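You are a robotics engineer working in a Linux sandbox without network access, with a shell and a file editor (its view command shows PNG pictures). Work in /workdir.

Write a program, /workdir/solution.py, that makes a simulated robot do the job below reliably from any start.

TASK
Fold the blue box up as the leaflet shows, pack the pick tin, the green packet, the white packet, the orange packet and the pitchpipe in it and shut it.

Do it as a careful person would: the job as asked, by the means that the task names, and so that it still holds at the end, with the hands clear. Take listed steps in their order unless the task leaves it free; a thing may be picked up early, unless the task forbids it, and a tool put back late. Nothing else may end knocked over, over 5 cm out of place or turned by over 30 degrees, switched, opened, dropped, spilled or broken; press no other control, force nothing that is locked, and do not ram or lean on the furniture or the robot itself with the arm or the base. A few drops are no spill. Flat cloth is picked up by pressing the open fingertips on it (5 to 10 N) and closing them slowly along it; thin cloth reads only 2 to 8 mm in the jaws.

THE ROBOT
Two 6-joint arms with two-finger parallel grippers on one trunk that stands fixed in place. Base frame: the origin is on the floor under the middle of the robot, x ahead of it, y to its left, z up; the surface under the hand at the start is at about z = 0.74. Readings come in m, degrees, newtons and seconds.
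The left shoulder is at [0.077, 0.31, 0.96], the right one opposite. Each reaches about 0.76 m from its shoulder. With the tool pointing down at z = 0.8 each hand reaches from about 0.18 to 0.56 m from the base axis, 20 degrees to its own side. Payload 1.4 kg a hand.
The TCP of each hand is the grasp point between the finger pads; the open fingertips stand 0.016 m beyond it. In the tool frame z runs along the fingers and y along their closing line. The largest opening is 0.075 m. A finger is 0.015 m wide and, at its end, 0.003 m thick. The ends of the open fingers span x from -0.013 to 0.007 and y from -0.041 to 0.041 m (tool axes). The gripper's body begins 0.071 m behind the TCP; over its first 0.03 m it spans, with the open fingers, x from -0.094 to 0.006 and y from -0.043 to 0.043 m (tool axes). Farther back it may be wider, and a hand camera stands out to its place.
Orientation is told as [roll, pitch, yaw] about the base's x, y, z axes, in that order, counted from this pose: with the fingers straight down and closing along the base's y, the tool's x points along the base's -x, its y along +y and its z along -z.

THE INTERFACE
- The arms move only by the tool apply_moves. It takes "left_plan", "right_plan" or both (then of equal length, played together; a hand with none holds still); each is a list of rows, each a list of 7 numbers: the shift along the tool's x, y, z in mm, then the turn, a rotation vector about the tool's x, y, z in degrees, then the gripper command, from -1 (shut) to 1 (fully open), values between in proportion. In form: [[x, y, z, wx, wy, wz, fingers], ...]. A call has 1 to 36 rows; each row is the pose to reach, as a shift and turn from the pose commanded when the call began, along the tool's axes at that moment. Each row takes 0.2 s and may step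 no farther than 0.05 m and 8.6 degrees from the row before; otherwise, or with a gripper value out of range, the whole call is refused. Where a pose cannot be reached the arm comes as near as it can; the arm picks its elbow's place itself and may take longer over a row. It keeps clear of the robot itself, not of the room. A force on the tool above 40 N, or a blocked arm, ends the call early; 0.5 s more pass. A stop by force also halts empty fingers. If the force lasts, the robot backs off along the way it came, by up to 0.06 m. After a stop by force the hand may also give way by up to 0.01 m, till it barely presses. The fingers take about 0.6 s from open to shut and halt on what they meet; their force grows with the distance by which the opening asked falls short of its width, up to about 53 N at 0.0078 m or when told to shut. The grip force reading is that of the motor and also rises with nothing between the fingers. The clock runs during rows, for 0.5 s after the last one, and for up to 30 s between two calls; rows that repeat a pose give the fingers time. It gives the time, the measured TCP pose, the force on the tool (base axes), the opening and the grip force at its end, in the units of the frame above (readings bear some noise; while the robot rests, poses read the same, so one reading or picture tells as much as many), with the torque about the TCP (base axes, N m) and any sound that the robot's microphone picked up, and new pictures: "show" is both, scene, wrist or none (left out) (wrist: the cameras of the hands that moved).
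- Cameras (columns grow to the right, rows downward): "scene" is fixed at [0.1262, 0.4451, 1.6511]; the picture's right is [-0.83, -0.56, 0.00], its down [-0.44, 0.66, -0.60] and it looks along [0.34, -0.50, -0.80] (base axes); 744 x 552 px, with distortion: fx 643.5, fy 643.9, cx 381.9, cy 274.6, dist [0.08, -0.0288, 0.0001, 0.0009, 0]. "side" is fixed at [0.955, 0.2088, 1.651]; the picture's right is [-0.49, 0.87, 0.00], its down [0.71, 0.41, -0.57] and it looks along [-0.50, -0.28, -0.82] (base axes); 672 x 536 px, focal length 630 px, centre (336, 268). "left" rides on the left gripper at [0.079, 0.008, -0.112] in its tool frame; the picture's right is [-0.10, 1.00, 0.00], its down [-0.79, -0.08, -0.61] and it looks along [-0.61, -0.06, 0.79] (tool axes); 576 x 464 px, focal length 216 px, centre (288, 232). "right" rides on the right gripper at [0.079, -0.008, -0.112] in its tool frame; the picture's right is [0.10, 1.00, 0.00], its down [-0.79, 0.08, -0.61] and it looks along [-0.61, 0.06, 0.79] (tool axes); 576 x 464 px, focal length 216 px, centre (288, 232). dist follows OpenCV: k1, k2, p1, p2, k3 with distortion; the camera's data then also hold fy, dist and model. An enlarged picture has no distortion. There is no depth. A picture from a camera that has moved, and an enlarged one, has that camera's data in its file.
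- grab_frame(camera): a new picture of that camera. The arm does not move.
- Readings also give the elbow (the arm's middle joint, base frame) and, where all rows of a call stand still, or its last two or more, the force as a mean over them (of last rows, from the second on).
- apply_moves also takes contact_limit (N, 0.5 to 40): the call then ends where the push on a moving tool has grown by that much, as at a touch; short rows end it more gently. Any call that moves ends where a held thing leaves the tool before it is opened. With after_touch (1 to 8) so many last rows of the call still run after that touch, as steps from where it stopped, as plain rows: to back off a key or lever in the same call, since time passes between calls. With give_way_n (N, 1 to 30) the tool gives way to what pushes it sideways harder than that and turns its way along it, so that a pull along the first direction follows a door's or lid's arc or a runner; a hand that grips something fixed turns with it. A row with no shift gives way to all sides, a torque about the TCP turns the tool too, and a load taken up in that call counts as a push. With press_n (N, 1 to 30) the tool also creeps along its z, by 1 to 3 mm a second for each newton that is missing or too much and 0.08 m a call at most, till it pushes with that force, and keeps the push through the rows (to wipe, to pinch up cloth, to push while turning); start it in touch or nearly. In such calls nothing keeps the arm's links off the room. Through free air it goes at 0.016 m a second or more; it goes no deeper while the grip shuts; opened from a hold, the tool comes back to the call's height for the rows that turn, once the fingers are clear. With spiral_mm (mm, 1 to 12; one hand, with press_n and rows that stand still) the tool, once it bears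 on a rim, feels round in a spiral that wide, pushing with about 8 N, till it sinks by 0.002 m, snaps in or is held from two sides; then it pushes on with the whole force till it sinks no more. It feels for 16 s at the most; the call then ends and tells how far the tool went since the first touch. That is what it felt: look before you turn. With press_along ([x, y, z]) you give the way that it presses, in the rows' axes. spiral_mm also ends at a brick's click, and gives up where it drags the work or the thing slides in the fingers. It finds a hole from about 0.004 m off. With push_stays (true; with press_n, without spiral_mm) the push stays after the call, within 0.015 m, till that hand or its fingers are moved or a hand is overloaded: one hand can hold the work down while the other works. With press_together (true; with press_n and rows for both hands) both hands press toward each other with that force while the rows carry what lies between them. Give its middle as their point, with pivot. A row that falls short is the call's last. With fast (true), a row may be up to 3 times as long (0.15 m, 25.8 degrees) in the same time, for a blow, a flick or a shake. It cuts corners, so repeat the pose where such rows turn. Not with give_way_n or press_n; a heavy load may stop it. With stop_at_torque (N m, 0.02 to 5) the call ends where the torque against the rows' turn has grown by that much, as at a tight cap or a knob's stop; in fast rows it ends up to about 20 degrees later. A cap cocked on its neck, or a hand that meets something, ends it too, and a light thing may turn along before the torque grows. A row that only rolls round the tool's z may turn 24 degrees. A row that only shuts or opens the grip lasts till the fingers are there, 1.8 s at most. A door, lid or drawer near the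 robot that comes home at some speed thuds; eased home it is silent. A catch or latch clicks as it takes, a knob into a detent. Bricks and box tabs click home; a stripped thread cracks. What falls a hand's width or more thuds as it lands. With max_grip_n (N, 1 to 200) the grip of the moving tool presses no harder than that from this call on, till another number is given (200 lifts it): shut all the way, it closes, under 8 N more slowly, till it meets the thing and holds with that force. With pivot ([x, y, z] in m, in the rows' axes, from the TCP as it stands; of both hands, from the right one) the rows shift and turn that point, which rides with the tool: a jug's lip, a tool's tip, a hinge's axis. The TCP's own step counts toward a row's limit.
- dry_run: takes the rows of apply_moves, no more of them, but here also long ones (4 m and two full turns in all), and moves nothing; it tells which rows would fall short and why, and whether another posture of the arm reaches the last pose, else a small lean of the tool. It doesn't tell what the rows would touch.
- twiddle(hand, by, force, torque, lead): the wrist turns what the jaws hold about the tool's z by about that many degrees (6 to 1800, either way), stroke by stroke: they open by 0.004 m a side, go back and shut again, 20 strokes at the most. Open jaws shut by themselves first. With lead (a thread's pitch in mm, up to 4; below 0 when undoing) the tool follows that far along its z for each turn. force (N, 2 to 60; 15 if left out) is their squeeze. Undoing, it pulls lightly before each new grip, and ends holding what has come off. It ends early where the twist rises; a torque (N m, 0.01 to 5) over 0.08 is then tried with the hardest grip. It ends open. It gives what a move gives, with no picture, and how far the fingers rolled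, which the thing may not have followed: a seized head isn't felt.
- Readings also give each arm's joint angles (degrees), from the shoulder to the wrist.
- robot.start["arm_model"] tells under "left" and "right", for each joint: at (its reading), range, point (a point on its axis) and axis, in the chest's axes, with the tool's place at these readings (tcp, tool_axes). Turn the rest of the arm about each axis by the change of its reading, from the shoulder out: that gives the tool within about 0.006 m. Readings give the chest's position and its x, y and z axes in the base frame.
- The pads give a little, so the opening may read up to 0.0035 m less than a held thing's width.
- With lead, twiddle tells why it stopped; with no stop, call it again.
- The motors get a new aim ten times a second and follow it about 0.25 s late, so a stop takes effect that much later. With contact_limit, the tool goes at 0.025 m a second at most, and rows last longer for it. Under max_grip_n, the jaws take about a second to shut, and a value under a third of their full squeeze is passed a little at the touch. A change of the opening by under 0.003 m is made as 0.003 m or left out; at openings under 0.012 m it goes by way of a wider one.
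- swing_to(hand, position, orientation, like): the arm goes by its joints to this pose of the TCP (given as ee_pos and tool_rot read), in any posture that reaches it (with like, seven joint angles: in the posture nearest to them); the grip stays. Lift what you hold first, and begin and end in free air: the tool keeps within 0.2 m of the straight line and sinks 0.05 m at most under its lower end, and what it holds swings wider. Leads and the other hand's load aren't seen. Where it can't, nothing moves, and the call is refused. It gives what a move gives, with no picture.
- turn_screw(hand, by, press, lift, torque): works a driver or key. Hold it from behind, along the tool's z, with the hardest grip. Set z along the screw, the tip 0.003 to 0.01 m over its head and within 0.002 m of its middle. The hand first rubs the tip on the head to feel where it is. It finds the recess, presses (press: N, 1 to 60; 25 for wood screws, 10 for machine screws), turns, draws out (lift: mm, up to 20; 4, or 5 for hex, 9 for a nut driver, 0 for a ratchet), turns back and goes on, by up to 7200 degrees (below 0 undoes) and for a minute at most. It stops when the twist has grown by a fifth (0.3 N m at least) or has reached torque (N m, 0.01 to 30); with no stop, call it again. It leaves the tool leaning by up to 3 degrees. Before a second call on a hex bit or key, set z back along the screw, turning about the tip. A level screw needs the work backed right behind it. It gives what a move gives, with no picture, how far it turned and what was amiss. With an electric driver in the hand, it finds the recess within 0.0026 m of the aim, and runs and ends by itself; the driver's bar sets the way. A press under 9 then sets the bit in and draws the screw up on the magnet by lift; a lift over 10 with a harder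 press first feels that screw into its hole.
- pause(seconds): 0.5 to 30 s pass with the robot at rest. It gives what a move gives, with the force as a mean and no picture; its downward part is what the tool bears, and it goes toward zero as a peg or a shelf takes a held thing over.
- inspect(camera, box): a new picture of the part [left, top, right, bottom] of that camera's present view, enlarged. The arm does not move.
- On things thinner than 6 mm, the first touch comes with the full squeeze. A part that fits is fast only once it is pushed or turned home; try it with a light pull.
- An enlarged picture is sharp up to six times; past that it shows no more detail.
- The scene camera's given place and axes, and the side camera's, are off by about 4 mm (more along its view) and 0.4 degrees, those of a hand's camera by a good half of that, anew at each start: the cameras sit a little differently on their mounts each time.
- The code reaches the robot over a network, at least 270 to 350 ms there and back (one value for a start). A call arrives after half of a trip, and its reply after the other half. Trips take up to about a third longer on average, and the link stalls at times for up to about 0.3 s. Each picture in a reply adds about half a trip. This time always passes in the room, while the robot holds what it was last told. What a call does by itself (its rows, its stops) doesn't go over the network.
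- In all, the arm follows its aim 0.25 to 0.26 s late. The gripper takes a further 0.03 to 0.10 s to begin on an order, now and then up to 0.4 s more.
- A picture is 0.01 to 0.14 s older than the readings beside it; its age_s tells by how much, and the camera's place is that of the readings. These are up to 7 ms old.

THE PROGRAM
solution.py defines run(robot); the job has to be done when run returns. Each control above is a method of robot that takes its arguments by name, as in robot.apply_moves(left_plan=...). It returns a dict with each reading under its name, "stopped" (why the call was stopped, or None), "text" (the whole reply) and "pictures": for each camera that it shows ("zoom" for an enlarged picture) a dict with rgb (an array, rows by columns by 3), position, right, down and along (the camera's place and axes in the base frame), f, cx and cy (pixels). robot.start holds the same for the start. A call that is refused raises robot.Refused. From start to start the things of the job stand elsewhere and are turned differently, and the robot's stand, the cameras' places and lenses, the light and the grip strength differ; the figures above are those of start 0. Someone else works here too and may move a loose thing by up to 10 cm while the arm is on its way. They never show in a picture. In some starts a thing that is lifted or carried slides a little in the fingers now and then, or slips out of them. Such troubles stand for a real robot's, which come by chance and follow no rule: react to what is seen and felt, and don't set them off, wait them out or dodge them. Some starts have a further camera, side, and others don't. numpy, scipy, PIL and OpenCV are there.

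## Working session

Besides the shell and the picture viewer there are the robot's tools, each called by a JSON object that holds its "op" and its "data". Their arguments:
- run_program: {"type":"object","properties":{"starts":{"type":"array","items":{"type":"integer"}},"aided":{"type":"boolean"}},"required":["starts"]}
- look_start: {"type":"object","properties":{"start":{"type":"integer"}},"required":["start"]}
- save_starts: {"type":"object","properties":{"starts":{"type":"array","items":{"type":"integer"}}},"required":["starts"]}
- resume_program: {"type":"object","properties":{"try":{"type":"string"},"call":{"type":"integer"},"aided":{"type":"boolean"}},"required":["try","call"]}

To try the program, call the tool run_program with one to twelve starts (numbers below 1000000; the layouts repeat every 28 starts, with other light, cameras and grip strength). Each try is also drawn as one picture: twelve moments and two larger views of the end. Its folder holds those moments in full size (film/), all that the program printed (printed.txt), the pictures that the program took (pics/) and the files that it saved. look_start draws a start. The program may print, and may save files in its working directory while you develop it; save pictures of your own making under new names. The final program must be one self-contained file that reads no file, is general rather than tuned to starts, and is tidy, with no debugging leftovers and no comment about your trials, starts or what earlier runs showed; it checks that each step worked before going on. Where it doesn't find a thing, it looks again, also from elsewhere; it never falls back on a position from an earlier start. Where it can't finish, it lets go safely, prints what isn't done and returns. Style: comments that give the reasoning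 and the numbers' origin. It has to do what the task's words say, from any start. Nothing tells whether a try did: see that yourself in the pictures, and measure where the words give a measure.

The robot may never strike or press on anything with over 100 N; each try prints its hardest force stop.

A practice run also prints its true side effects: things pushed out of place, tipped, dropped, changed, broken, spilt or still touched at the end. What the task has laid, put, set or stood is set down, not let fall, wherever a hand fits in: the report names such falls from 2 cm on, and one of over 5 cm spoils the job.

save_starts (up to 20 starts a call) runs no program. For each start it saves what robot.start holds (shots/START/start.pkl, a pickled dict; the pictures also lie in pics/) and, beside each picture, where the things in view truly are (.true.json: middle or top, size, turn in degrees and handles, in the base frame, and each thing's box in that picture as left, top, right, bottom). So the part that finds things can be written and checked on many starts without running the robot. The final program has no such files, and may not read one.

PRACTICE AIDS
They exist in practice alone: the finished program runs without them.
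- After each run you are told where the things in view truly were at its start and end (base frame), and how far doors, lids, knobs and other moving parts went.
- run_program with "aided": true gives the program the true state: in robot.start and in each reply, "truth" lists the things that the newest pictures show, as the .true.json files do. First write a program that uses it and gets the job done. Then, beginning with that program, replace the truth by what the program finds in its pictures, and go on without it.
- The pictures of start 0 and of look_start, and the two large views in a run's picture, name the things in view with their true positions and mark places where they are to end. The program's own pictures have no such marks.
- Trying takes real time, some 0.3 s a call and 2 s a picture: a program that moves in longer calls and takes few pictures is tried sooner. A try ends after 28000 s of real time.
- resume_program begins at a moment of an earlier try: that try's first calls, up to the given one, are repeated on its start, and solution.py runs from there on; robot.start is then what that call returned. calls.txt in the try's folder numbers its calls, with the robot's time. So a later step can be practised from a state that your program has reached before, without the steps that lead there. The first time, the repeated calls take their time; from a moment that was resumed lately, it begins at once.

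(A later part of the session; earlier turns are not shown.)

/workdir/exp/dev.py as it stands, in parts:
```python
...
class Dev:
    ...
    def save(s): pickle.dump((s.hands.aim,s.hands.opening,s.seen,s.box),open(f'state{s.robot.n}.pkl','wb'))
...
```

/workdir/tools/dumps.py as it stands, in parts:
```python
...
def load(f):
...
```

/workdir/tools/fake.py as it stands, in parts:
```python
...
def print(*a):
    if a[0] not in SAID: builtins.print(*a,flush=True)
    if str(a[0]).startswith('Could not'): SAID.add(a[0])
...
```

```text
truly, at the start (base frame, m): blue box middle [0.414, -0.181, 0.741], turned -69.0 degrees; pick tin middle [0.624, 0.051, 0.748], turned -172.0 degrees; blue box inside top [0.415, -0.18, 0.743], turned -69.0 degrees; green packet middle [0.371, 0.124, 0.749], turned 178.0 degrees; white packet middle [0.463, 0.113, 0.748], turned 70.0 degrees; orange packet middle [0.404, -0.422, 0.75], turned -158.0 degrees; pitchpipe middle [0.541, -0.381, 0.748], turned 156.0 degrees; hand brush middle [0.405, 0.335, 0.889], turned -88.0 degrees; blue box front wall middle [0.325, -0.215, 0.741], turned to -0.0 degrees (shut 90.0, open 0.0); blue box wall top middle [0.3, -0.225, 0.741], turned to -0.0 degrees (shut 90.0, open 0.0); sponge middle [0.402, 0.625, 0.866]; blue box inner wall middle [0.275, -0.235, 0.741], turned to 0.0 degrees (shut 90.0, open 0.0); blue box right front ear middle [0.363, -0.319, 0.741], turned to -0.0 degrees (shut 90.0, open 0.0); blue box left front ear middle [0.283, -0.114, 0.741], turned to -0.0 degrees (shut 90.0, open 0.0); blue box right side middle [0.454, -0.283, 0.741], turned to 0.0 degrees (shut 90.0, open 0.0); blue box left side middle [0.374, -0.078, 0.741], turned to 0.0 degrees (shut 90.0, open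 0.0)
truly, at the end (base frame, m): blue box middle [0.337, -0.118, 0.741], turned -95.0 degrees; blue box inside top [0.339, -0.118, 0.743], turned -95.0 degrees; blue box right lid wing middle [0.334, -0.199, 0.771], turned to 93.4 degrees (shut 90.0, open 0.0); blue box right side middle [0.329, -0.204, 0.765], turned to 89.4 degrees (shut 90.0, open 0.0); blue box wall top middle [0.269, -0.112, 0.788], turned to 91.8 degrees (shut 90.0, open 0.0); blue box lid middle [0.344, -0.119, 0.789], turned to 92.5 degrees (shut 90.0, open 0.0); blue box lid flap middle [0.277, -0.112, 0.769], turned to 87.0 degrees (shut 90.0, open 0.0); blue box inner wall middle [0.273, -0.112, 0.765], turned to 87.3 degrees (shut 90.0, open 0.0); blue box front wall middle [0.266, -0.111, 0.765], turned to 89.4 degrees (shut 90.0, open 0.0); sponge middle [0.402, 0.625, 0.866]; blue box back wall middle [0.41, -0.125, 0.765], turned to 87.4 degrees (shut 90.0, open 0.0); hand brush middle [0.405, 0.335, 0.889], turned -88.0 degrees; blue box left lid wing middle [0.349, -0.039, 0.771], turned to 97.9 degrees (shut 90.0, open 0.0); blue box left side middle [0.345, -0.032, 0.765], turned to 89.4 degrees (shut 90.0, open 0.0); sanding block middle [0.485, 0.625, 0.865], turned -84.0 degrees
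truly, parts that move: blue box front wall turns from 90 (shut) to 0 (open) degrees: -0 at the start, -0 to 90.5 on the way, 89.4 at the end; blue box wall top turns from 90 (shut) to 0 (open) degrees: -0 at the start, -0 to 95.3 on the way, 91.8 at the end; blue box inner wall turns from 90 (shut) to 0 (open) degrees: 0 at the start, 0 to 109.9 on the way, 87.3 at the end; blue box right front ear turns from 90 (shut) to 0 (open) degrees: -0 at the start, -28.6 to 159.3 on the way, 89.6 at the end; blue box left front ear turns from 90 (shut) to 0 (open) degrees: -0 at the start, -28.9 to 158.7 on the way, 89.6 at the end; blue box right side turns from 90 (shut) to 0 (open) degrees: 0 at the start, -0.1 to 147 on the way, 89.4 at the end; blue box left side turns from 90 (shut) to 0 (open) degrees: 0 at the start, -0.1 to 147.1 on the way, 89.4 at the end; blue box back wall turns from 90 (shut) to 0 (open) degrees: -0 at the start, -0 to 90.5 on the way, 87.4 at the end
The orange packet slipped.
The box is folded, packed and shut.

start 516: the program ran to its end; ended at 935 s after 552 calls; force stops 0; side effects: none; picture: runs/118_start516/film.png
truly, at the start (base frame, m): blue box middle [0.497, -0.065, 0.741], turned 103.0 degrees; pick tin middle [0.325, 0.131, 0.748], turned -163.0 degrees; blue box inside top [0.495, -0.065, 0.743], turned 103.0 degrees; green packet middle [0.389, 0.194, 0.749], turned 178.0 degrees; white packet middle [0.561, 0.166, 0.748], turned 45.0 degrees; orange packet middle [0.541, -0.273, 0.75], turned 169.0 degrees; pitchpipe middle [0.301, -0.283, 0.748], turned -106.0 degrees; hand brush middle [0.405, 0.385, 0.889], turned -88.0 degrees; blue box left lid wing middle [0.336, -0.204, 0.741], turned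 to 0.0 degrees (shut 90.0, open 0.0); blue box left back ear middle [0.429, -0.193, 0.741], turned to 0.0 degrees (shut 90.0, open 0.0); blue box lid middle [0.316, -0.106, 0.741], turned to 0.0 degrees (shut 90.0, open 0.0); blue box back wall middle [0.404, -0.086, 0.741], turned to -0.0 degrees (shut 90.0, open 0.0); blue box lid flap middle [0.233, -0.125, 0.741], turned to -0.0 degrees (shut 90.0, open 0.0); blue box left side middle [0.522, -0.172, 0.741], turned to 0.0 degrees (shut 90.0, open 0.0); blue box right lid wing middle [0.291, -0.009, 0.741], turned to 0.0 degrees (shut 90.0, open 0.0); blue box right back ear middle [0.38, 0.021, 0.741], turned to 0.0 degrees (shut 90.0, open 0.0)
truly, at the end (base frame, m): blue box inside top [0.355, -0.089, 0.743], turned -92.0 degrees; blue box right lid wing middle [0.354, -0.171, 0.771], turned to 90.9 degrees (shut 90.0, open 0.0); blue box right side middle [0.35, -0.176, 0.765], turned to 89.3 degrees (shut 90.0, open 0.0); blue box wall top middle [0.285, -0.086, 0.788], turned to 91.0 degrees (shut 90.0, open 0.0); blue box lid middle [0.36, -0.089, 0.789], turned to 92.2 degrees (shut 90.0, open 0.0); blue box lid flap middle [0.293, -0.087, 0.771], turned to 87.3 degrees (shut 90.0, open 0.0); blue box front wall middle [0.281, -0.086, 0.765], turned to 89.4 degrees (shut 90.0, open 0.0); blue box inner wall middle [0.289, -0.086, 0.765], turned to 88.1 degrees (shut 90.0, open 0.0); blue box back wall middle [0.426, -0.092, 0.765], turned to 87.3 degrees (shut 90.0, open 0.0); sponge middle [0.402, 0.675, 0.866]; blue box left lid wing middle [0.36, -0.009, 0.771], turned to 95.8 degrees (shut 90.0, open 0.0); hand brush middle [0.405, 0.385, 0.889], turned -88.0 degrees; blue box left side middle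 [0.357, -0.002, 0.765], turned to 89.3 degrees (shut 90.0, open 0.0); sanding block middle [0.485, 0.675, 0.865], turned -84.0 degrees
truly, parts that move: blue box left lid wing turns from 90 (shut) to 0 (open) degrees: 0 at the start, 0 to 168.8 on the way, 95.8 at the end; blue box left back ear turns from 90 (shut) to 0 (open) degrees: 0 at the start, -42.1 to 159.2 on the way, 89.2 at the end; blue box lid turns from 90 (shut) to 0 (open) degrees: 0 at the start, -0.8 to 92.4 on the way, 92.2 at the end; blue box back wall turns from 90 (shut) to 0 (open) degrees: -0 at the start, -0.1 to 90.5 on the way, 87.3 at the end; blue box lid flap turns from 90 (shut) to 0 (open) degrees: -0 at the start, -0 to 130.3 on the way, 87.3 at the end; blue box left side turns from 90 (shut) to 0 (open) degrees: 0 at the start, -0.1 to 150.5 on the way, 89.3 at the end; blue box right lid wing turns from 90 (shut) to 0 (open) degrees: 0 at the start, 0 to 158.5 on the way, 90.9 at the end; blue box right back ear turns from 90 (shut) to 0 (open) degrees: 0 at the start, -29.2 to 158.1 on the way, 89.4 at the end
The box is folded, packed and shut.

start 517: the program ran to its end; ended at 892 s after 514 calls; force stops 0; side effects: none; picture: runs/118_start517/film.png
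truly, at the start (base frame, m): blue box middle [0.414, -0.221, 0.741], turned -102.0 degrees; pick tin middle [0.296, 0.082, 0.748], turned -151.0 degrees; blue box inside top [0.415, -0.221, 0.743], turned -102.0 degrees; green packet middle [0.434, 0.068, 0.749], turned -38.0 degrees; white packet middle [0.564, 0.088, 0.748], turned -156.0 degrees; orange packet middle [0.305, -0.413, 0.75], turned 160.0 degrees; pitchpipe middle [0.421, -0.441, 0.748], turned 162.0 degrees; hand brush middle [0.405, 0.285, 0.889], turned -88.0 degrees; blue box right front ear middle [0.296, -0.308, 0.741], turned to -0.0 degrees (shut 90.0, open 0.0); blue box right side middle [0.391, -0.328, 0.741], turned to 0.0 degrees (shut 90.0, open 0.0); blue box front wall middle [0.321, -0.201, 0.741], turned to -0.0 degrees (shut 90.0, open 0.0); blue box wall top middle [0.294, -0.195, 0.741], turned to -0.0 degrees (shut 90.0, open 0.0); blue box inner wall middle [0.268, -0.19, 0.741], turned to -0.0 degrees (shut 90.0, open 0.0); sponge middle [0.402, 0.575, 0.866]; blue box right back ear middle [0.483, -0.348, 0.741], turned to 0.0 degrees (shut 90.0, open 0.0); sanding block middle [0.485, 0.575, 0.865], turned -84.0 degrees
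truly, at the end (base frame, m): blue box inside top [0.331, -0.145, 0.743], turned -93.0 degrees; blue box right lid wing middle [0.329, -0.227, 0.77], turned to 89.3 degrees (shut 90.0, open 0.0); blue box right side middle [0.324, -0.232, 0.765], turned to 89.6 degrees (shut 90.0, open 0.0); blue box wall top middle [0.261, -0.141, 0.788], turned to 93.4 degrees (shut 90.0, open 0.0); blue box lid middle [0.336, -0.145, 0.787], turned to 93.5 degrees (shut 90.0, open 0.0); sponge middle [0.402, 0.575, 0.866]; blue box lid flap middle [0.269, -0.142, 0.767], turned to 86.1 degrees (shut 90.0, open 0.0); blue box front wall middle [0.258, -0.141, 0.765], turned to 89.4 degrees (shut 90.0, open 0.0); blue box inner wall middle [0.265, -0.141, 0.765], turned to 85.7 degrees (shut 90.0, open 0.0); blue box back wall middle [0.402, -0.149, 0.765], turned to 87.4 degrees (shut 90.0, open 0.0); blue box left lid wing middle [0.338, -0.066, 0.77], turned to 97.2 degrees (shut 90.0, open 0.0); blue box left side middle [0.334, -0.059, 0.765], turned to 90.0 degrees (shut 90.0, open 0.0); sanding block middle [0.485, 0.575, 0.865], turned -84.0 degrees; hand brush middle [0.405, 0.285, 0.889], turned -88.0 degrees
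truly, parts that move: blue box right front ear turns from 90 (shut) to 0 (open) degrees: -0 at the start, -40.3 to 153.6 on the way, 89.6 at the end; blue box right side turns from 90 (shut) to 0 (open) degrees: 0 at the start, 0 to 149.8 on the way, 89.6 at the end; blue box front wall turns from 90 (shut) to 0 (open) degrees: -0 at the start, -0 to 90.5 on the way, 89.4 at the end; blue box wall top turns from 90 (shut) to 0 (open) degrees: -0 at the start, -0 to 95 on the way, 93.4 at the end; blue box inner wall turns from 90 (shut) to 0 (open) degrees: -0 at the start, -0 to 109.1 on the way, 85.7 at the end; blue box right back ear turns from 90 (shut) to 0 (open) degrees: 0 at the start, -40.3 to 159.4 on the way, 90 at the end; blue box left front ear turns from 90 (shut) to 0 (open) degrees: -0 at the start, -54.5 to 159 on the way, 89.6 at the end; blue box left side turns from 90 (shut) to 0 (open) degrees: 0 at the start, -0.1 to 153.8 on the way, 90 at the end
The box is folded, packed and shut.

start 518: the program ran to its end; ended at 909 s after 494 calls; force stops 0; side effects: none; picture: runs/118_start518/film.png
truly, at the start (base frame, m): blue box middle [0.358, -0.111, 0.741], turned -93.0 degrees; pick tin middle [0.248, 0.092, 0.748], turned 151.0 degrees; blue box inside top [0.36, -0.112, 0.743], turned -93.0 degrees; green packet middle [0.358, 0.139, 0.749], turned -30.0 degrees; white packet middle [0.453, 0.061, 0.748], turned 152.0 degrees; orange packet middle [0.415, -0.332, 0.75], turned 127.0 degrees; pitchpipe middle [0.535, -0.394, 0.748], turned 1.0 degrees; blue box left front ear middle [0.267, 0.004, 0.741], turned to -0.0 degrees (shut 90.0, open 0.0); blue box left side middle [0.364, -0.001, 0.741],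 turned to 0.0 degrees (shut 90.0, open 0.0); blue box front wall middle [0.263, -0.106, 0.741], turned to -0.0 degrees (shut 90.0, open 0.0); blue box wall top middle [0.236, -0.105, 0.741], turned to -0.0 degrees (shut 90.0, open 0.0); blue box inner wall middle [0.21, -0.104, 0.741], turned to -0.0 degrees (shut 90.0, open 0.0); blue box right front ear middle [0.255, -0.216, 0.741], turned to -0.0 degrees (shut 90.0, open 0.0); blue box right side middle [0.352, -0.221, 0.741], turned to 0.0 degrees (shut 90.0, open 0.0); blue box left back ear middle [0.459, -0.007, 0.741], turned to 0.0 degrees (shut 90.0, open 0.0); blue box right back ear middle [0.447, -0.226, 0.741], turned to 0.0 degrees (shut 90.0, open 0.0)
truly, at the end (base frame, m): blue box middle [0.339, -0.116, 0.741], turned -91.0 degrees; blue box inside top [0.341, -0.116, 0.743], turned -91.0 degrees; blue box right lid wing middle [0.341, -0.197, 0.774], turned to 91.1 degrees (shut 90.0, open 0.0); blue box right side middle [0.337, -0.203, 0.765], turned to 89.3 degrees (shut 90.0, open 0.0); blue box wall top middle [0.271, -0.114, 0.789], turned to 89.7 degrees (shut 90.0, open 0.0); sponge middle [0.352, 0.625, 0.866]; blue box lid middle [0.347, -0.116, 0.791], turned to 90.5 degrees (shut 90.0, open 0.0); blue box lid flap middle [0.279, -0.114, 0.775], turned to 88.7 degrees (shut 90.0, open 0.0); blue box inner wall middle [0.274, -0.114, 0.765], turned to 89.4 degrees (shut 90.0, open 0.0); blue box front wall middle [0.267, -0.114, 0.765], turned to 89.4 degrees (shut 90.0, open 0.0); blue box back wall middle [0.412, -0.117, 0.765], turned to 87.1 degrees (shut 90.0, open 0.0); hand brush middle [0.355, 0.335, 0.889], turned -88.0 degrees; blue box left lid wing middle [0.345, -0.035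, 0.774], turned to 93.5 degrees (shut 90.0, open 0.0); sanding block middle [0.435, 0.625, 0.865], turned -84.0 degrees; blue box left side middle [0.341, -0.029, 0.765], turned to 89.3 degrees (shut 90.0, open 0.0)
truly, parts that move: blue box left front ear turns from 90 (shut) to 0 (open) degrees: -0 at the start, -34.1 to 161.3 on the way, 89.6 at the end; blue box left side turns from 90 (shut) to 0 (open) degrees: 0 at the start, -0.1 to 148.3 on the way, 89.3 at the end; blue box front wall turns from 90 (shut) to 0 (open) degrees: -0 at the start, -0 to 90.6 on the way, 89.4 at the end; blue box wall top turns from 90 (shut) to 0 (open) degrees: -0 at the start, -0 to 94.4 on the way, 89.7 at the end; blue box inner wall turns from 90 (shut) to 0 (open) degrees: -0 at the start, -0 to 110.7 on the way, 89.4 at the end; blue box right front ear turns from 90 (shut) to 0 (open) degrees: -0 at the start, -28.4 to 160.4 on the way, 89.6 at the end; blue box right side turns from 90 (shut) to 0 (open) degrees: 0 at the start, 0 to 147 on the way, 89.3 at the end; blue box left back ear turns from 90 (shut) to 0 (open) degrees: 0 at the start, -34.1 to 160.2 on the way, 90 at the end
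The box is folded, packed and shut.

start 519: the program ran to its end; ended at 862 s after 475 calls; force stops 0; side effects: none; picture: runs/118_start519/film.png
truly, at the start (base frame, m): blue box middle [0.402, -0.088, 0.741], turned -98.0 degrees; pick tin middle [0.36, 0.115, 0.748], turned 93.0 degrees; blue box inside top [0.404, -0.088, 0.743], turned -98.0 degrees; green packet middle [0.685, 0.144, 0.749], turned -45.0 degrees; white packet middle [0.577, 0.072, 0.748], turned 19.0 degrees; orange packet middle [0.712, -0.263, 0.75], turned 178.0 degrees; pitchpipe middle [0.501, -0.411, 0.748], turned -85.0 degrees; hand brush middle [0.405, 0.335, 0.889], turned -88.0 degrees; blue box right front ear middle [0.291, -0.184, 0.741], turned to -0.0 degrees (shut 90.0, open 0.0); blue box right side middle [0.388, -0.197, 0.741], turned to 0.0 degrees (shut 90.0, open 0.0); sponge middle [0.402, 0.625, 0.866]; blue box front wall middle [0.308, -0.075, 0.741], turned to -0.0 degrees (shut 90.0, open 0.0); blue box right back ear middle [0.482, -0.209, 0.741], turned to 0.0 degrees (shut 90.0, open 0.0); blue box wall top middle [0.281, -0.071, 0.741], turned to -0.0 degrees (shut 90.0, open 0.0); blue box inner wall middle [0.255, -0.068, 0.741], turned to -0.0 degrees (shut 90.0, open 0.0); blue box back wall middle [0.497, -0.1, 0.741], turned to -0.0 degrees (shut 90.0, open 0.0)
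truly, at the end (base frame, m): blue box inside top [0.364, -0.114, 0.743], turned -90.0 degrees; blue box right lid wing middle [0.366, -0.196, 0.772], turned to 89.5 degrees (shut 90.0, open 0.0); blue box right side middle [0.362, -0.201, 0.765], turned to 89.3 degrees (shut 90.0, open 0.0); blue box wall top middle [0.294, -0.114, 0.789], turned to 90.3 degrees (shut 90.0, open 0.0); blue box lid middle [0.37, -0.114, 0.79], turned to 91.5 degrees (shut 90.0, open 0.0); blue box lid flap middle [0.302, -0.114, 0.772], turned to 87.9 degrees (shut 90.0, open 0.0); blue box front wall middle [0.291, -0.114, 0.765], turned to 89.4 degrees (shut 90.0, open 0.0); blue box inner wall middle [0.298, -0.114, 0.765], turned to 88.9 degrees (shut 90.0, open 0.0); blue box back wall middle [0.435, -0.114, 0.765], turned to 87.2 degrees (shut 90.0, open 0.0); sponge middle [0.402, 0.625, 0.866]; blue box left lid wing middle [0.367, -0.034, 0.772], turned to 96.1 degrees (shut 90.0, open 0.0); blue box left side middle [0.363, -0.027, 0.765], turned to 89.3 degrees (shut 90.0, open 0.0); blue box left back ear middle [0.431, -0.054, 0.765], turned to 89.4 degrees (shut 90.0, open 0.0); hand brush middle [0.405, 0.335, 0.889], turned -88.0 degrees; sanding block middle [0.485, 0.625, 0.865], turned -84.0 degrees
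truly, parts that move: blue box right front ear turns from 90 (shut) to 0 (open) degrees: -0 at the start, -27.1 to 157.7 on the way, 89.6 at the end; blue box right side turns from 90 (shut) to 0 (open) degrees: 0 at the start, 0 to 146 on the way, 89.3 at the end; blue box front wall turns from 90 (shut) to 0 (open) degrees: -0 at the start, -0 to 90.5 on the way, 89.4 at the end; blue box right back ear turns from 90 (shut) to 0 (open) degrees: 0 at the start, -27.1 to 160.7 on the way, 89.8 at the end; blue box wall top turns from 90 (shut) to 0 (open) degrees: -0 at the start, -0 to 93.9 on the way, 90.3 at the end; blue box inner wall turns from 90 (shut) to 0 (open) degrees: -0 at the start, -0 to 111 on the way, 88.9 at the end; blue box back wall turns from 90 (shut) to 0 (open) degrees: -0 at the start, -0.2 to 90.5 on the way, 87.2 at the end; blue box left front ear turns from 90 (shut) to 0 (open) degrees: -0 at the start, -32.9 to 156.3 on the way, 89.6 at the end
The box is folded, packed and shut.

start 520: the program ran to its end; ended at 982 s after 506 calls; force stops 0; side effects: none; picture: runs/118_start520/film.png
truly, at the start (base frame, m): blue box middle [0.396, -0.053, 0.741], turned -96.0 degrees; pick tin middle [0.464, 0.185, 0.748], turned 114.0 degrees; blue box inside top [0.398, -0.053, 0.743], turned -96.0 degrees; green packet middle [0.336, 0.166, 0.749], turned -149.0 degrees; white packet middle [0.566, 0.153, 0.748], turned -135.0 degrees; orange packet middle [0.436, -0.359, 0.75], turned -164.0 degrees; pitchpipe middle [0.469, -0.288, 0.748], turned -82.0 degrees; hand brush middle [0.405, 0.385, 0.889], turned -88.0 degrees; blue box right side middle [0.386, -0.162, 0.741], turned to 0.0 degrees (shut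 90.0, open 0.0); blue box right front ear middle [0.289, -0.153, 0.741], turned to -0.0 degrees (shut 90.0, open 0.0); blue box right back ear middle [0.48, -0.172, 0.741], turned to 0.0 degrees (shut 90.0, open 0.0); sponge middle [0.402, 0.675, 0.866]; blue box front wall middle [0.302, -0.043, 0.741], turned to -0.0 degrees (shut 90.0, open 0.0); blue box right lid wing middle [0.574, -0.171, 0.741], turned to 0.0 degrees (shut 90.0, open 0.0); blue box back wall middle [0.491, -0.062, 0.741], turned to -0.0 degrees (shut 90.0, open 0.0); blue box wall top middle [0.275, -0.041, 0.741], turned to -0.0 degrees (shut 90.0, open 0.0)
truly, at the end (base frame, m): blue box inside top [0.342, -0.089, 0.743], turned -93.0 degrees; green packet middle [0.324, -0.039, 0.752], turned 176.0 degrees; blue box right lid wing middle [0.34, -0.171, 0.771], turned to 92.4 degrees (shut 90.0, open 0.0); blue box right side middle [0.335, -0.176, 0.765], turned to 89.3 degrees (shut 90.0, open 0.0); blue box wall top middle [0.272, -0.085, 0.788], turned to 90.8 degrees (shut 90.0, open 0.0); blue box lid middle [0.348, -0.09, 0.789], turned to 92.2 degrees (shut 90.0, open 0.0); blue box lid flap middle [0.28, -0.086, 0.771], turned to 87.4 degrees (shut 90.0, open 0.0); blue box inner wall middle [0.276, -0.085, 0.765], turned to 88.4 degrees (shut 90.0, open 0.0); blue box front wall middle [0.269, -0.085, 0.765], turned to 89.4 degrees (shut 90.0, open 0.0); blue box back wall middle [0.413, -0.094, 0.765], turned to 87.3 degrees (shut 90.0, open 0.0); blue box left lid wing middle [0.349, -0.01, 0.771], turned to 96.2 degrees (shut 90.0, open 0.0); sponge middle [0.402, 0.675, 0.866]; blue box left side middle [0.346, -0.003, 0.765], turned to 89.4 degrees (shut 90.0, open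 0.0); hand brush middle [0.405, 0.385, 0.889], turned -88.0 degrees; sanding block middle [0.485, 0.675, 0.865], turned -84.0 degrees
truly, parts that move: blue box right side turns from 90 (shut) to 0 (open) degrees: 0 at the start, -0.1 to 148.2 on the way, 89.3 at the end; blue box right front ear turns from 90 (shut) to 0 (open) degrees: -0 at the start, -33.4 to 157.5 on the way, 89.6 at the end; blue box right back ear turns from 90 (shut) to 0 (open) degrees: 0 at the start, -33.4 to 159.5 on the way, 89.8 at the end; blue box front wall turns from 90 (shut) to 0 (open) degrees: -0 at the start, -0 to 90.6 on the way, 89.4 at the end; blue box right lid wing turns from 90 (shut) to 0 (open) degrees: 0 at the start, 0 to 160.4 on the way, 92.4 at the end; blue box back wall turns from 90 (shut) to 0 (open) degrees: -0 at the start, -0.1 to 90.5 on the way, 87.3 at the end; blue box wall top turns from 90 (shut) to 0 (open) degrees: -0 at the start, -0 to 96.4 on the way, 90.8 at the end; blue box inner wall turns from 90 (shut) to 0 (open) degrees: -0 at the start, -0 to 111 on the way, 88.4 at the end
The box is folded, packed and shut.

start 521: the program ran to its end; ended at 942 s after 522 calls; force stops 2, the hardest at 51 N; side effects: none; picture: runs/118_start521/film.png
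truly, at the start (base frame, m): blue box middle [0.435, -0.084, 0.741], turned -82.0 degrees; pick tin middle [0.457, 0.164, 0.748], turned -126.0 degrees; blue box inside top [0.436, -0.083, 0.743], turned -82.0 degrees; green packet middle [0.301, 0.125, 0.749], turned -119.0 degrees; white packet middle [0.607, 0.122, 0.748], turned 132.0 degrees; orange packet middle [0.522, -0.279, 0.75], turned 145.0 degrees; pitchpipe middle [0.382, -0.339, 0.748], turned 65.0 degrees; hand brush middle [0.355, 0.385, 0.889], turned -88.0 degrees; sponge middle [0.352, 0.675, 0.866]; blue box right front ear middle [0.354, -0.207, 0.741], turned to -0.0 degrees (shut 90.0, open 0.0); blue box inner wall middle [0.288, -0.105, 0.741], turned to 0.0 degrees (shut 90.0, open 0.0); blue box wall top middle [0.314, -0.102, 0.741], turned to -0.0 degrees (shut 90.0, open 0.0); blue box front wall middle [0.34, -0.098, 0.741], turned to -0.0 degrees (shut 90.0, open 0.0); maple blank middle [0.524, 0.57, 0.862], turned -90.0 degrees; sanding block middle [0.435, 0.675, 0.865], turned -84.0 degrees; blue box right side middle [0.451, -0.193, 0.741], turned to 0.0 degrees (shut 90.0, open 0.0)
truly, at the end (base frame, m): blue box middle [0.356, -0.081, 0.741], turned -94.0 degrees; blue box inside top [0.358, -0.081, 0.743], turned -94.0 degrees; blue box right lid wing middle [0.355, -0.162, 0.77], turned to 94.7 degrees (shut 90.0, open 0.0); blue box right side middle [0.35, -0.168, 0.765], turned to 89.4 degrees (shut 90.0, open 0.0); blue box wall top middle [0.287, -0.076, 0.789], turned to 89.7 degrees (shut 90.0, open 0.0); blue box lid middle [0.363, -0.081, 0.788], turned to 93.0 degrees (shut 90.0, open 0.0); blue box lid flap middle [0.296, -0.077, 0.769], turned to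 86.6 degrees (shut 90.0, open 0.0); blue box inner wall middle [0.291, -0.077, 0.765], turned to 89.5 degrees (shut 90.0, open 0.0); sponge middle [0.352, 0.675, 0.866]; blue box front wall middle [0.284, -0.076, 0.765], turned to 89.4 degrees (shut 90.0, open 0.0); hand brush middle [0.355, 0.385, 0.889], turned -88.0 degrees; blue box back wall middle [0.428, -0.086, 0.765], turned to 87.4 degrees (shut 90.0, open 0.0); blue box left lid wing middle [0.366, -0.001, 0.77], turned to 93.3 degrees (shut 90.0, open 0.0); blue box left side middle [0.362, 0.006, 0.765], turned to 89.4 degrees (shut 90.0, open 0.0); sanding block middle [0.435, 0.675, 0.865], turned -84.0 degrees; maple blank middle [0.524, 0.57, 0.862], turned -90.0 degrees
truly, parts that move: blue box right front ear turns from 90 (shut) to 0 (open) degrees: -0 at the start, -35.6 to 157.2 on the way, 89.6 at the end; blue box inner wall turns from 90 (shut) to 0 (open) degrees: 0 at the start, 0 to 108.6 on the way, 89.5 at the end; blue box wall top turns from 90 (shut) to 0 (open) degrees: -0 at the start, -0 to 93.1 on the way, 89.7 at the end; blue box front wall turns from 90 (shut) to 0 (open) degrees: -0 at the start, -0.1 to 90.5 on the way, 89.4 at the end; blue box right side turns from 90 (shut) to 0 (open) degrees: 0 at the start, 0 to 148.7 on the way, 89.4 at the end; blue box left front ear turns from 90 (shut) to 0 (open) degrees: -0 at the start, -26.8 to 159.1 on the way, 89.6 at the end; blue box left side turns from 90 (shut) to 0 (open) degrees: 0 at the start, 0 to 145.9 on the way, 89.4 at the end; blue box left back ear turns from 90 (shut) to 0 (open) degrees: 0 at the start, -26.8 to 162.8 on the way, 91.2 at the end
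Could not fold the right front ear in (stopped in row 9 (right hand): the force on the tool passed its limit at 51 N (the readings are from after the stop); the commanded pose is now the measured one); looking again.
Could not fold the right front ear in (stopped in row 8 (right hand): the force on the tool passed its limit at 50 N (the readings are from after the stop); the commanded pose is now the measured one); looking again.
The box is folded, packed and shut.

start 522: the program ran to its end; ended at 849 s after 465 calls; force stops 0; side effects: none; picture: runs/118_start522/film.png
truly, at the start (base frame, m): blue box middle [0.426, -0.065, 0.741], turned -126.0 degrees; pick tin middle [0.342, 0.171, 0.748], turned -163.0 degrees; blue box inside top [0.428, -0.066, 0.743], turned -126.0 degrees; green packet middle [0.486, 0.168, 0.749], turned -6.0 degrees; white packet middle [0.607, 0.096, 0.748], turned 68.0 degrees; orange packet middle [0.31, -0.222, 0.75], turned 9.0 degrees; pitchpipe middle [0.471, -0.353, 0.748], turned 143.0 degrees; blue box inner wall middle [0.306, 0.021, 0.741], turned to 0.0 degrees (shut 90.0, open 0.0); blue box wall top middle [0.327, 0.006, 0.741], turned to -0.0 degrees (shut 90.0, open 0.0); blue box left front ear middle [0.411, 0.081, 0.741], turned to -0.0 degrees (shut 90.0, open 0.0); blue box right front ear middle [0.283, -0.098, 0.741], turned to -0.0 degrees (shut 90.0, open 0.0); blue box right side middle [0.362, -0.155, 0.741], turned to 0.0 degrees (shut 90.0, open 0.0); blue box front wall middle [0.349, -0.01, 0.741], turned to -0.0 degrees (shut 90.0, open 0.0); hand brush middle [0.405, 0.385, 0.889], turned -88.0 degrees; blue box right back ear middle [0.44, -0.21, 0.741], turned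 to 0.0 degrees (shut 90.0, open 0.0); blue box left side middle [0.49, 0.025, 0.741], turned to 0.0 degrees (shut 90.0, open 0.0)
truly, at the end (base frame, m): blue box inside top [0.332, -0.091, 0.743], turned -91.0 degrees; blue box right lid wing middle [0.333, -0.173, 0.771], turned to 91.9 degrees (shut 90.0, open 0.0); blue box right side middle [0.329, -0.178, 0.765], turned to 89.4 degrees (shut 90.0, open 0.0); blue box wall top middle [0.261, -0.09, 0.788], turned to 91.5 degrees (shut 90.0, open 0.0); blue box lid middle [0.337, -0.091, 0.789], turned to 92.1 degrees (shut 90.0, open 0.0); blue box lid flap middle [0.27, -0.09, 0.771], turned to 87.4 degrees (shut 90.0, open 0.0); blue box front wall middle [0.258, -0.09, 0.765], turned to 89.4 degrees (shut 90.0, open 0.0); blue box inner wall middle [0.265, -0.09, 0.765], turned to 87.6 degrees (shut 90.0, open 0.0); blue box back wall middle [0.403, -0.092, 0.765], turned to 87.3 degrees (shut 90.0, open 0.0); blue box left lid wing middle [0.335, -0.012, 0.771], turned to 98.2 degrees (shut 90.0, open 0.0); blue box left side middle [0.331, -0.004, 0.765], turned to 89.4 degrees (shut 90.0, open 0.0); blue box left back ear middle [0.399, -0.032, 0.765], turned to 89.8 degrees (shut 90.0, open 0.0); sponge middle [0.402, 0.675, 0.866]; hand brush middle [0.405, 0.385, 0.889], turned -88.0 degrees; sanding block middle [0.485, 0.675, 0.865], turned -84.0 degrees
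truly, parts that move: blue box inner wall turns from 90 (shut) to 0 (open) degrees: 0 at the start, 0 to 110.9 on the way, 87.6 at the end; blue box wall top turns from 90 (shut) to 0 (open) degrees: -0 at the start, -0 to 96.4 on the way, 91.5 at the end; blue box left front ear turns from 90 (shut) to 0 (open) degrees: -0 at the start, -49.2 to 157.9 on the way, 89.6 at the end; blue box right front ear turns from 90 (shut) to 0 (open) degrees: -0 at the start, -34.8 to 156.9 on the way, 89.6 at the end; blue box right side turns from 90 (shut) to 0 (open) degrees: 0 at the start, 0 to 148.5 on the way, 89.4 at the end; blue box front wall turns from 90 (shut) to 0 (open) degrees: -0 at the start, -0 to 90.5 on the way, 89.4 at the end; blue box right back ear turns from 90 (shut) to 0 (open) degrees: 0 at the start, -34.7 to 160.5 on the way, 89.9 at the end; blue box left side turns from 90 (shut) to 0 (open) degrees: 0 at the start, -0.1 to 152.3 on the way, 89.4 at the end
The box is folded, packed and shut.

start 523: the program ran to its end; ended at 801 s after 438 calls; force stops 0; side effects: none; picture: runs/118_start523/film.png
truly, at the start (base frame, m): blue box middle [0.404, -0.093, 0.741], turned -68.0 degrees; pick tin middle [0.606, 0.156, 0.748], turned -66.0 degrees; blue box inside top [0.406, -0.092, 0.743], turned -68.0 degrees; green packet middle [0.423, 0.157, 0.749], turned 107.0 degrees; white packet middle [0.526, 0.176, 0.748], turned -154.0 degrees; orange packet middle [0.447, -0.359, 0.75], turned -178.0 degrees; pitchpipe middle [0.549, -0.357, 0.748], turned -147.0 degrees; hand brush middle [0.405, 0.385, 0.889], turned -88.0 degrees; blue box right front ear middle [0.356, -0.232, 0.741], turned to -0.0 degrees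 (shut 90.0, open 0.0); blue box front wall middle [0.316, -0.129, 0.741], turned to -0.0 degrees (shut 90.0, open 0.0); blue box wall top middle [0.291, -0.139, 0.741], turned to -0.0 degrees (shut 90.0, open 0.0); blue box inner wall middle [0.267, -0.149, 0.741], turned to -0.0 degrees (shut 90.0, open 0.0); blue box right side middle [0.446, -0.195, 0.741], turned to 0.0 degrees (shut 90.0, open 0.0); blue box left front ear middle [0.272, -0.028, 0.741], turned to -0.0 degrees (shut 90.0, open 0.0); blue box right back ear middle [0.534, -0.159, 0.741], turned to 0.0 degrees (shut 90.0, open 0.0); blue box back wall middle [0.492, -0.057, 0.741], turned to -0.0 degrees (shut 90.0, open 0.0)
truly, at the end (base frame, m): blue box inside top [0.34, -0.091, 0.743], turned -92.0 degrees; blue box right lid wing middle [0.339, -0.173, 0.771], turned to 89.3 degrees (shut 90.0, open 0.0); blue box right side middle [0.334, -0.177, 0.765], turned to 89.4 degrees (shut 90.0, open 0.0); blue box wall top middle [0.27, -0.088, 0.788], turned to 92.1 degrees (shut 90.0, open 0.0); blue box lid middle [0.345, -0.091, 0.788], turned to 92.7 degrees (shut 90.0, open 0.0); blue box lid flap middle [0.278, -0.088, 0.769], turned to 86.9 degrees (shut 90.0, open 0.0); blue box front wall middle [0.266, -0.088, 0.765], turned to 89.4 degrees (shut 90.0, open 0.0); blue box back wall middle [0.411, -0.094, 0.765], turned to 87.4 degrees (shut 90.0, open 0.0); sponge middle [0.402, 0.675, 0.866]; blue box left lid wing middle [0.346, -0.011, 0.771], turned to 97.7 degrees (shut 90.0, open 0.0); blue box left side middle [0.342, -0.004, 0.765], turned to 89.4 degrees (shut 90.0, open 0.0); hand brush middle [0.405, 0.385, 0.889], turned -88.0 degrees; sanding block middle [0.485, 0.675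, 0.865], turned -84.0 degrees
truly, parts that move: blue box right front ear turns from 90 (shut) to 0 (open) degrees: -0 at the start, -29.5 to 158.5 on the way, 89.6 at the end; blue box front wall turns from 90 (shut) to 0 (open) degrees: -0 at the start, -0 to 90.5 on the way, 89.4 at the end; blue box wall top turns from 90 (shut) to 0 (open) degrees: -0 at the start, -0 to 96.4 on the way, 92.1 at the end; blue box inner wall turns from 90 (shut) to 0 (open) degrees: -0 at the start, -0 to 108.9 on the way, 87.1 at the end; blue box right side turns from 90 (shut) to 0 (open) degrees: 0 at the start, -0.1 to 147.2 on the way, 89.4 at the end; blue box left front ear turns from 90 (shut) to 0 (open) degrees: -0 at the start, -34.1 to 160.1 on the way, 89.6 at the end; blue box right back ear turns from 90 (shut) to 0 (open) degrees: 0 at the start, -29.4 to 162.3 on the way, 90.1 at the end; blue box back wall turns from 90 (shut) to 0 (open) degrees: -0 at the start, -0.1 to 90.5 on the way, 87.4 at the end
The box is folded, packed and shut.
```

```bash
cd /workdir && ls runs/118_start521/film runs/118_start521 | head -30; ls runs/118_start521/pics | wc -l; python3 - <<'EOF'
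import glob,re,json
from PIL import Image,ImageDraw
import numpy as np
ims=[]
for s in range(512,524):
    d=f'runs/118_start{s}/pics/'
    fs=sorted(glob.glob(d+'*_right.png'),key=lambda f:int(re.findall(r'(\d+)_right',f)[0]))
    # last picture with the camera straight above the floor
    pick=None
    for f in fs:
        j=json.load(open(f[:-3]+'json')); al=np.array(j.get('along',j.get('camera',{}).get('along',[0,0,0]))); p=j.get('position',[0,0,0])
        if 0.925<p[2]<0.97 and 0.25<p[0]<0.36 and abs(al[1])<0.25 and al[0]>0.4: pick=f
    i=Image.open(pick or fs[-1]).convert('RGB').resize((450,362)); ImageDraw.Draw(i).text((4,4),f'{s} {pick and pick[-13:]}',fill=(255,255,0)); ims.append(i)
o=Image.new('RGB',(1800,362*3))
for k,i in enumerate(ims): o.paste(i,(k%4*450,k//4*362))
o.save('v/a.png')
EOF
```

```text
runs/118_start521:
calls.txt
film
film.png
pics
printed.txt
solution.py

runs/118_start521/film:
00_0s.png
01_127s.png
02_238s.png
03_383s.png
04_555s.png
05_666s.png
06_711s.png
07_759s.png
08_820s.png
09_862s.png
10_899s.png
11_942s.png
532
```

View /workdir/v/a.png

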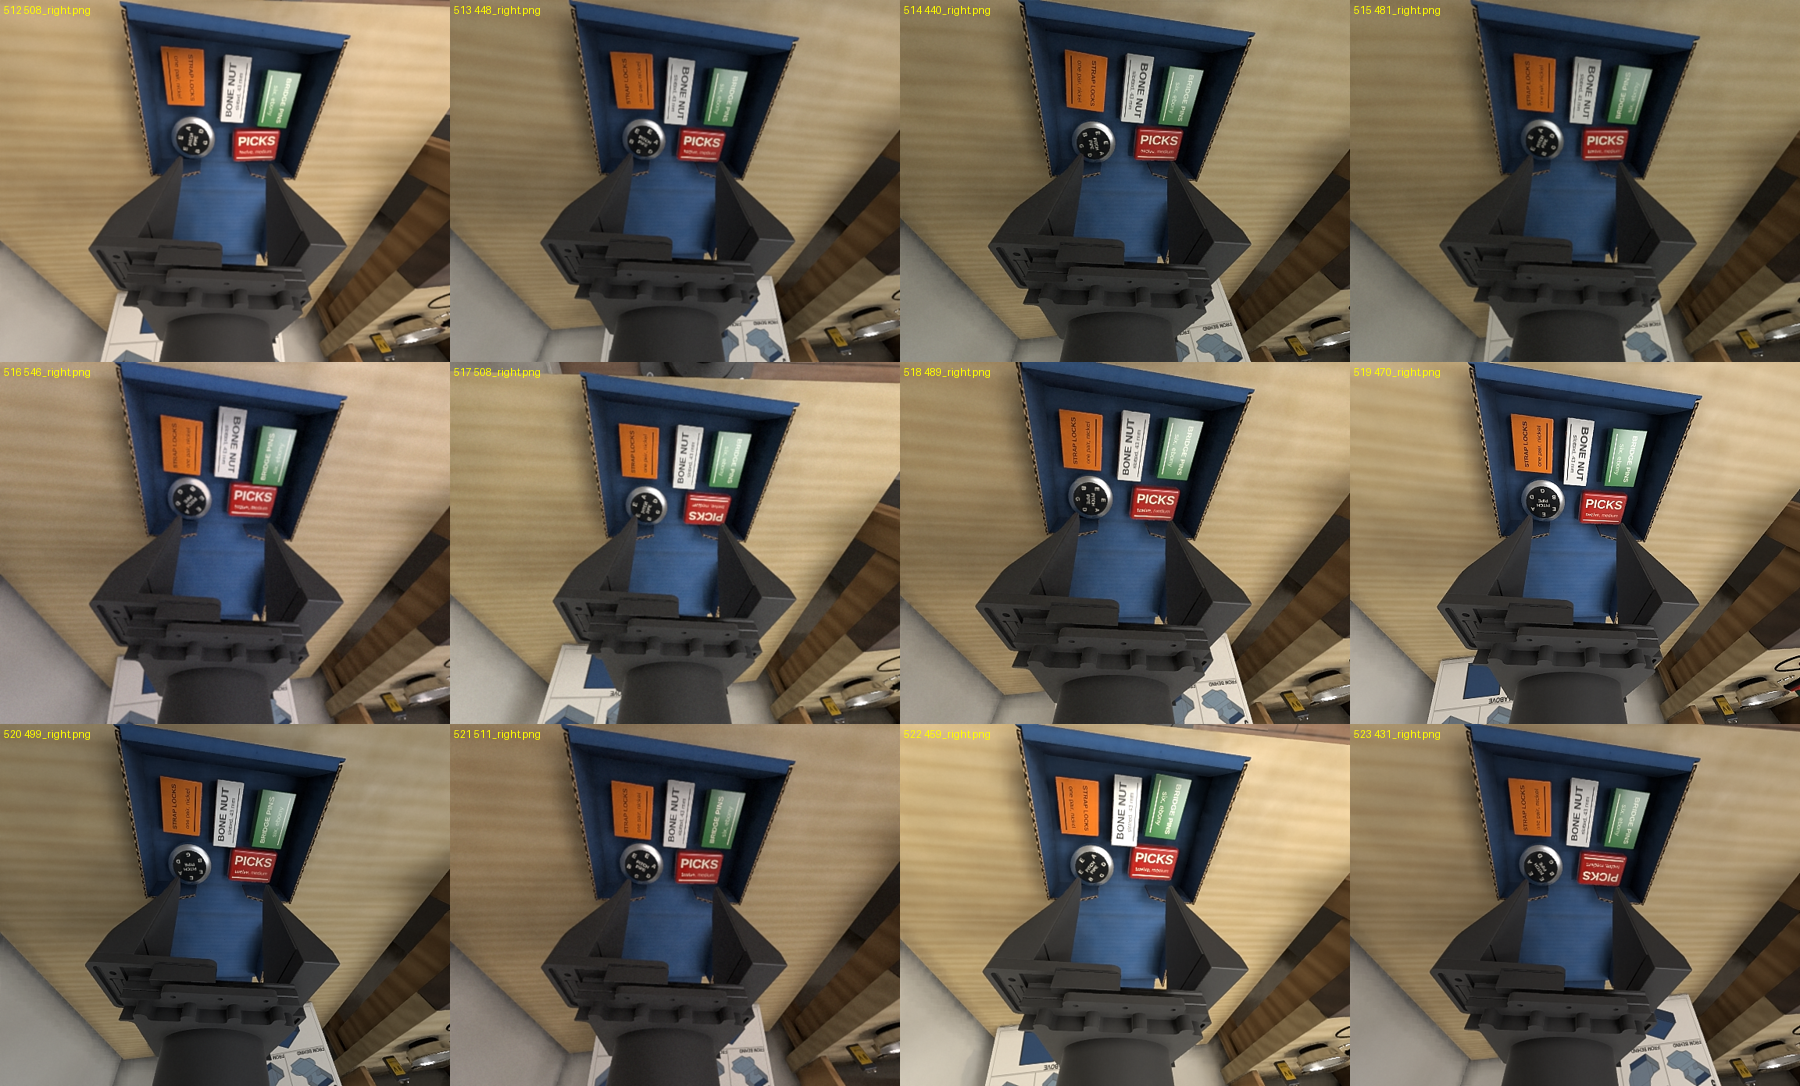

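```bash
cd /workdir && python3 - <<'EOF'
import glob
from PIL import Image,ImageDraw
ims=[]
for s in range(512,524):
    f=sorted(glob.glob(f'runs/118_start{s}/film/11_*.png'))[-1]
    i=Image.open(f).convert('RGB'); 
    if s==512: print(i.size)
    i=i.resize((450,450*i.height//i.width),Image.LANCZOS); ImageDraw.Draw(i).text((4,4),f'{s}',fill=(255,255,0)); ims.append(i)
H=max(i.height for i in ims)
o=Image.new('RGB',(1800,H*3))
for k,i in enumerate(ims): o.paste(i,(k%4*450,k//4*H))
o.save('v/b.png')
EOF
grep -n -i "stop\|force" runs/118_start521/calls.txt | head; grep -n "apply_moves" runs/118_start521/calls.txt | awk -F: '$1>100 && $1<230' | cut -d: -f2 | awk '{printf "%s:%s ", $1,$2}'; echo; ls runs/118_start521/pics | grep png | sed -n 70,150p | tr '\n' ' '
```

```text
(640, 400)
101:188.3 102:189.8 107:195.1 108:203.2 109:204.9 110:207.7 111:210.8 116:216.8 121:220.4 122:222.7 123:224.1 124:231.5 125:235.2 126:236.9 131:242.9 136:246.5 137:248.8 138:250.2 139:257.4 140:260.6 141:264.9 142:266.6 143:268.3 148:273.7 153:277.3 154:279.7 155:281.1 156:283.7 157:285.8 158:287.4 159:290.9 165:297.1 170:300.7 171:303.1 172:304.6 173:307.0 174:308.6 175:310.3 176:313.8 182:320.0 187:323.6 188:326.0 189:327.6 190:335.4 191:339.1 192:340.7 197:346.9 202:350.6 203:353.1 204:354.5 205:362.2 206:365.6 207:369.9 208:371.7 209:373.3 214:381.8 219:385.4 220:388.9 221:391.1 222:392.6 223:394.7 224:398.6 225:404.2 226:406.6 227:408.6 228:411.1 229:413.4 
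141_right.png 149_side.png 150_scene.png 151_left.png 152_right.png 154_side.png 155_scene.png 156_left.png 157_right.png 167_side.png 168_scene.png 169_left.png 170_right.png 172_side.png 173_scene.png 174_left.png 175_right.png 185_side.png 186_scene.png 187_left.png 188_right.png 190_side.png 191_scene.png 192_left.png 193_right.png 203_side.png 204_scene.png 205_left.png 206_right.png 208_side.png 209_scene.png 210_left.png 211_right.png 219_side.png 220_scene.png 221_left.png 222_right.png 224_side.png 225_scene.png 226_left.png 227_right.png 237_side.png 238_scene.png 239_left.png 240_right.png 242_side.png 243_scene.png 244_left.png 245_right.png 264_side.png 265_scene.png 266_left.png 267_right.png 269_side.png 270_scene.png 271_right.png 278_side.png 279_scene.png 280_right.png 282_side.png 283_scene.png 284_right.png 293_side.png 294_scene.png 295_right.png 298_side.png 299_scene.png 300_left.png 301_right.png 310_side.png 311_scene.png 312_left.png 313_right.png 315_side.png 316_scene.png 317_left.png 318_right.png 325_side.png 326_scene.png 327_left.png 328_right.png 
```

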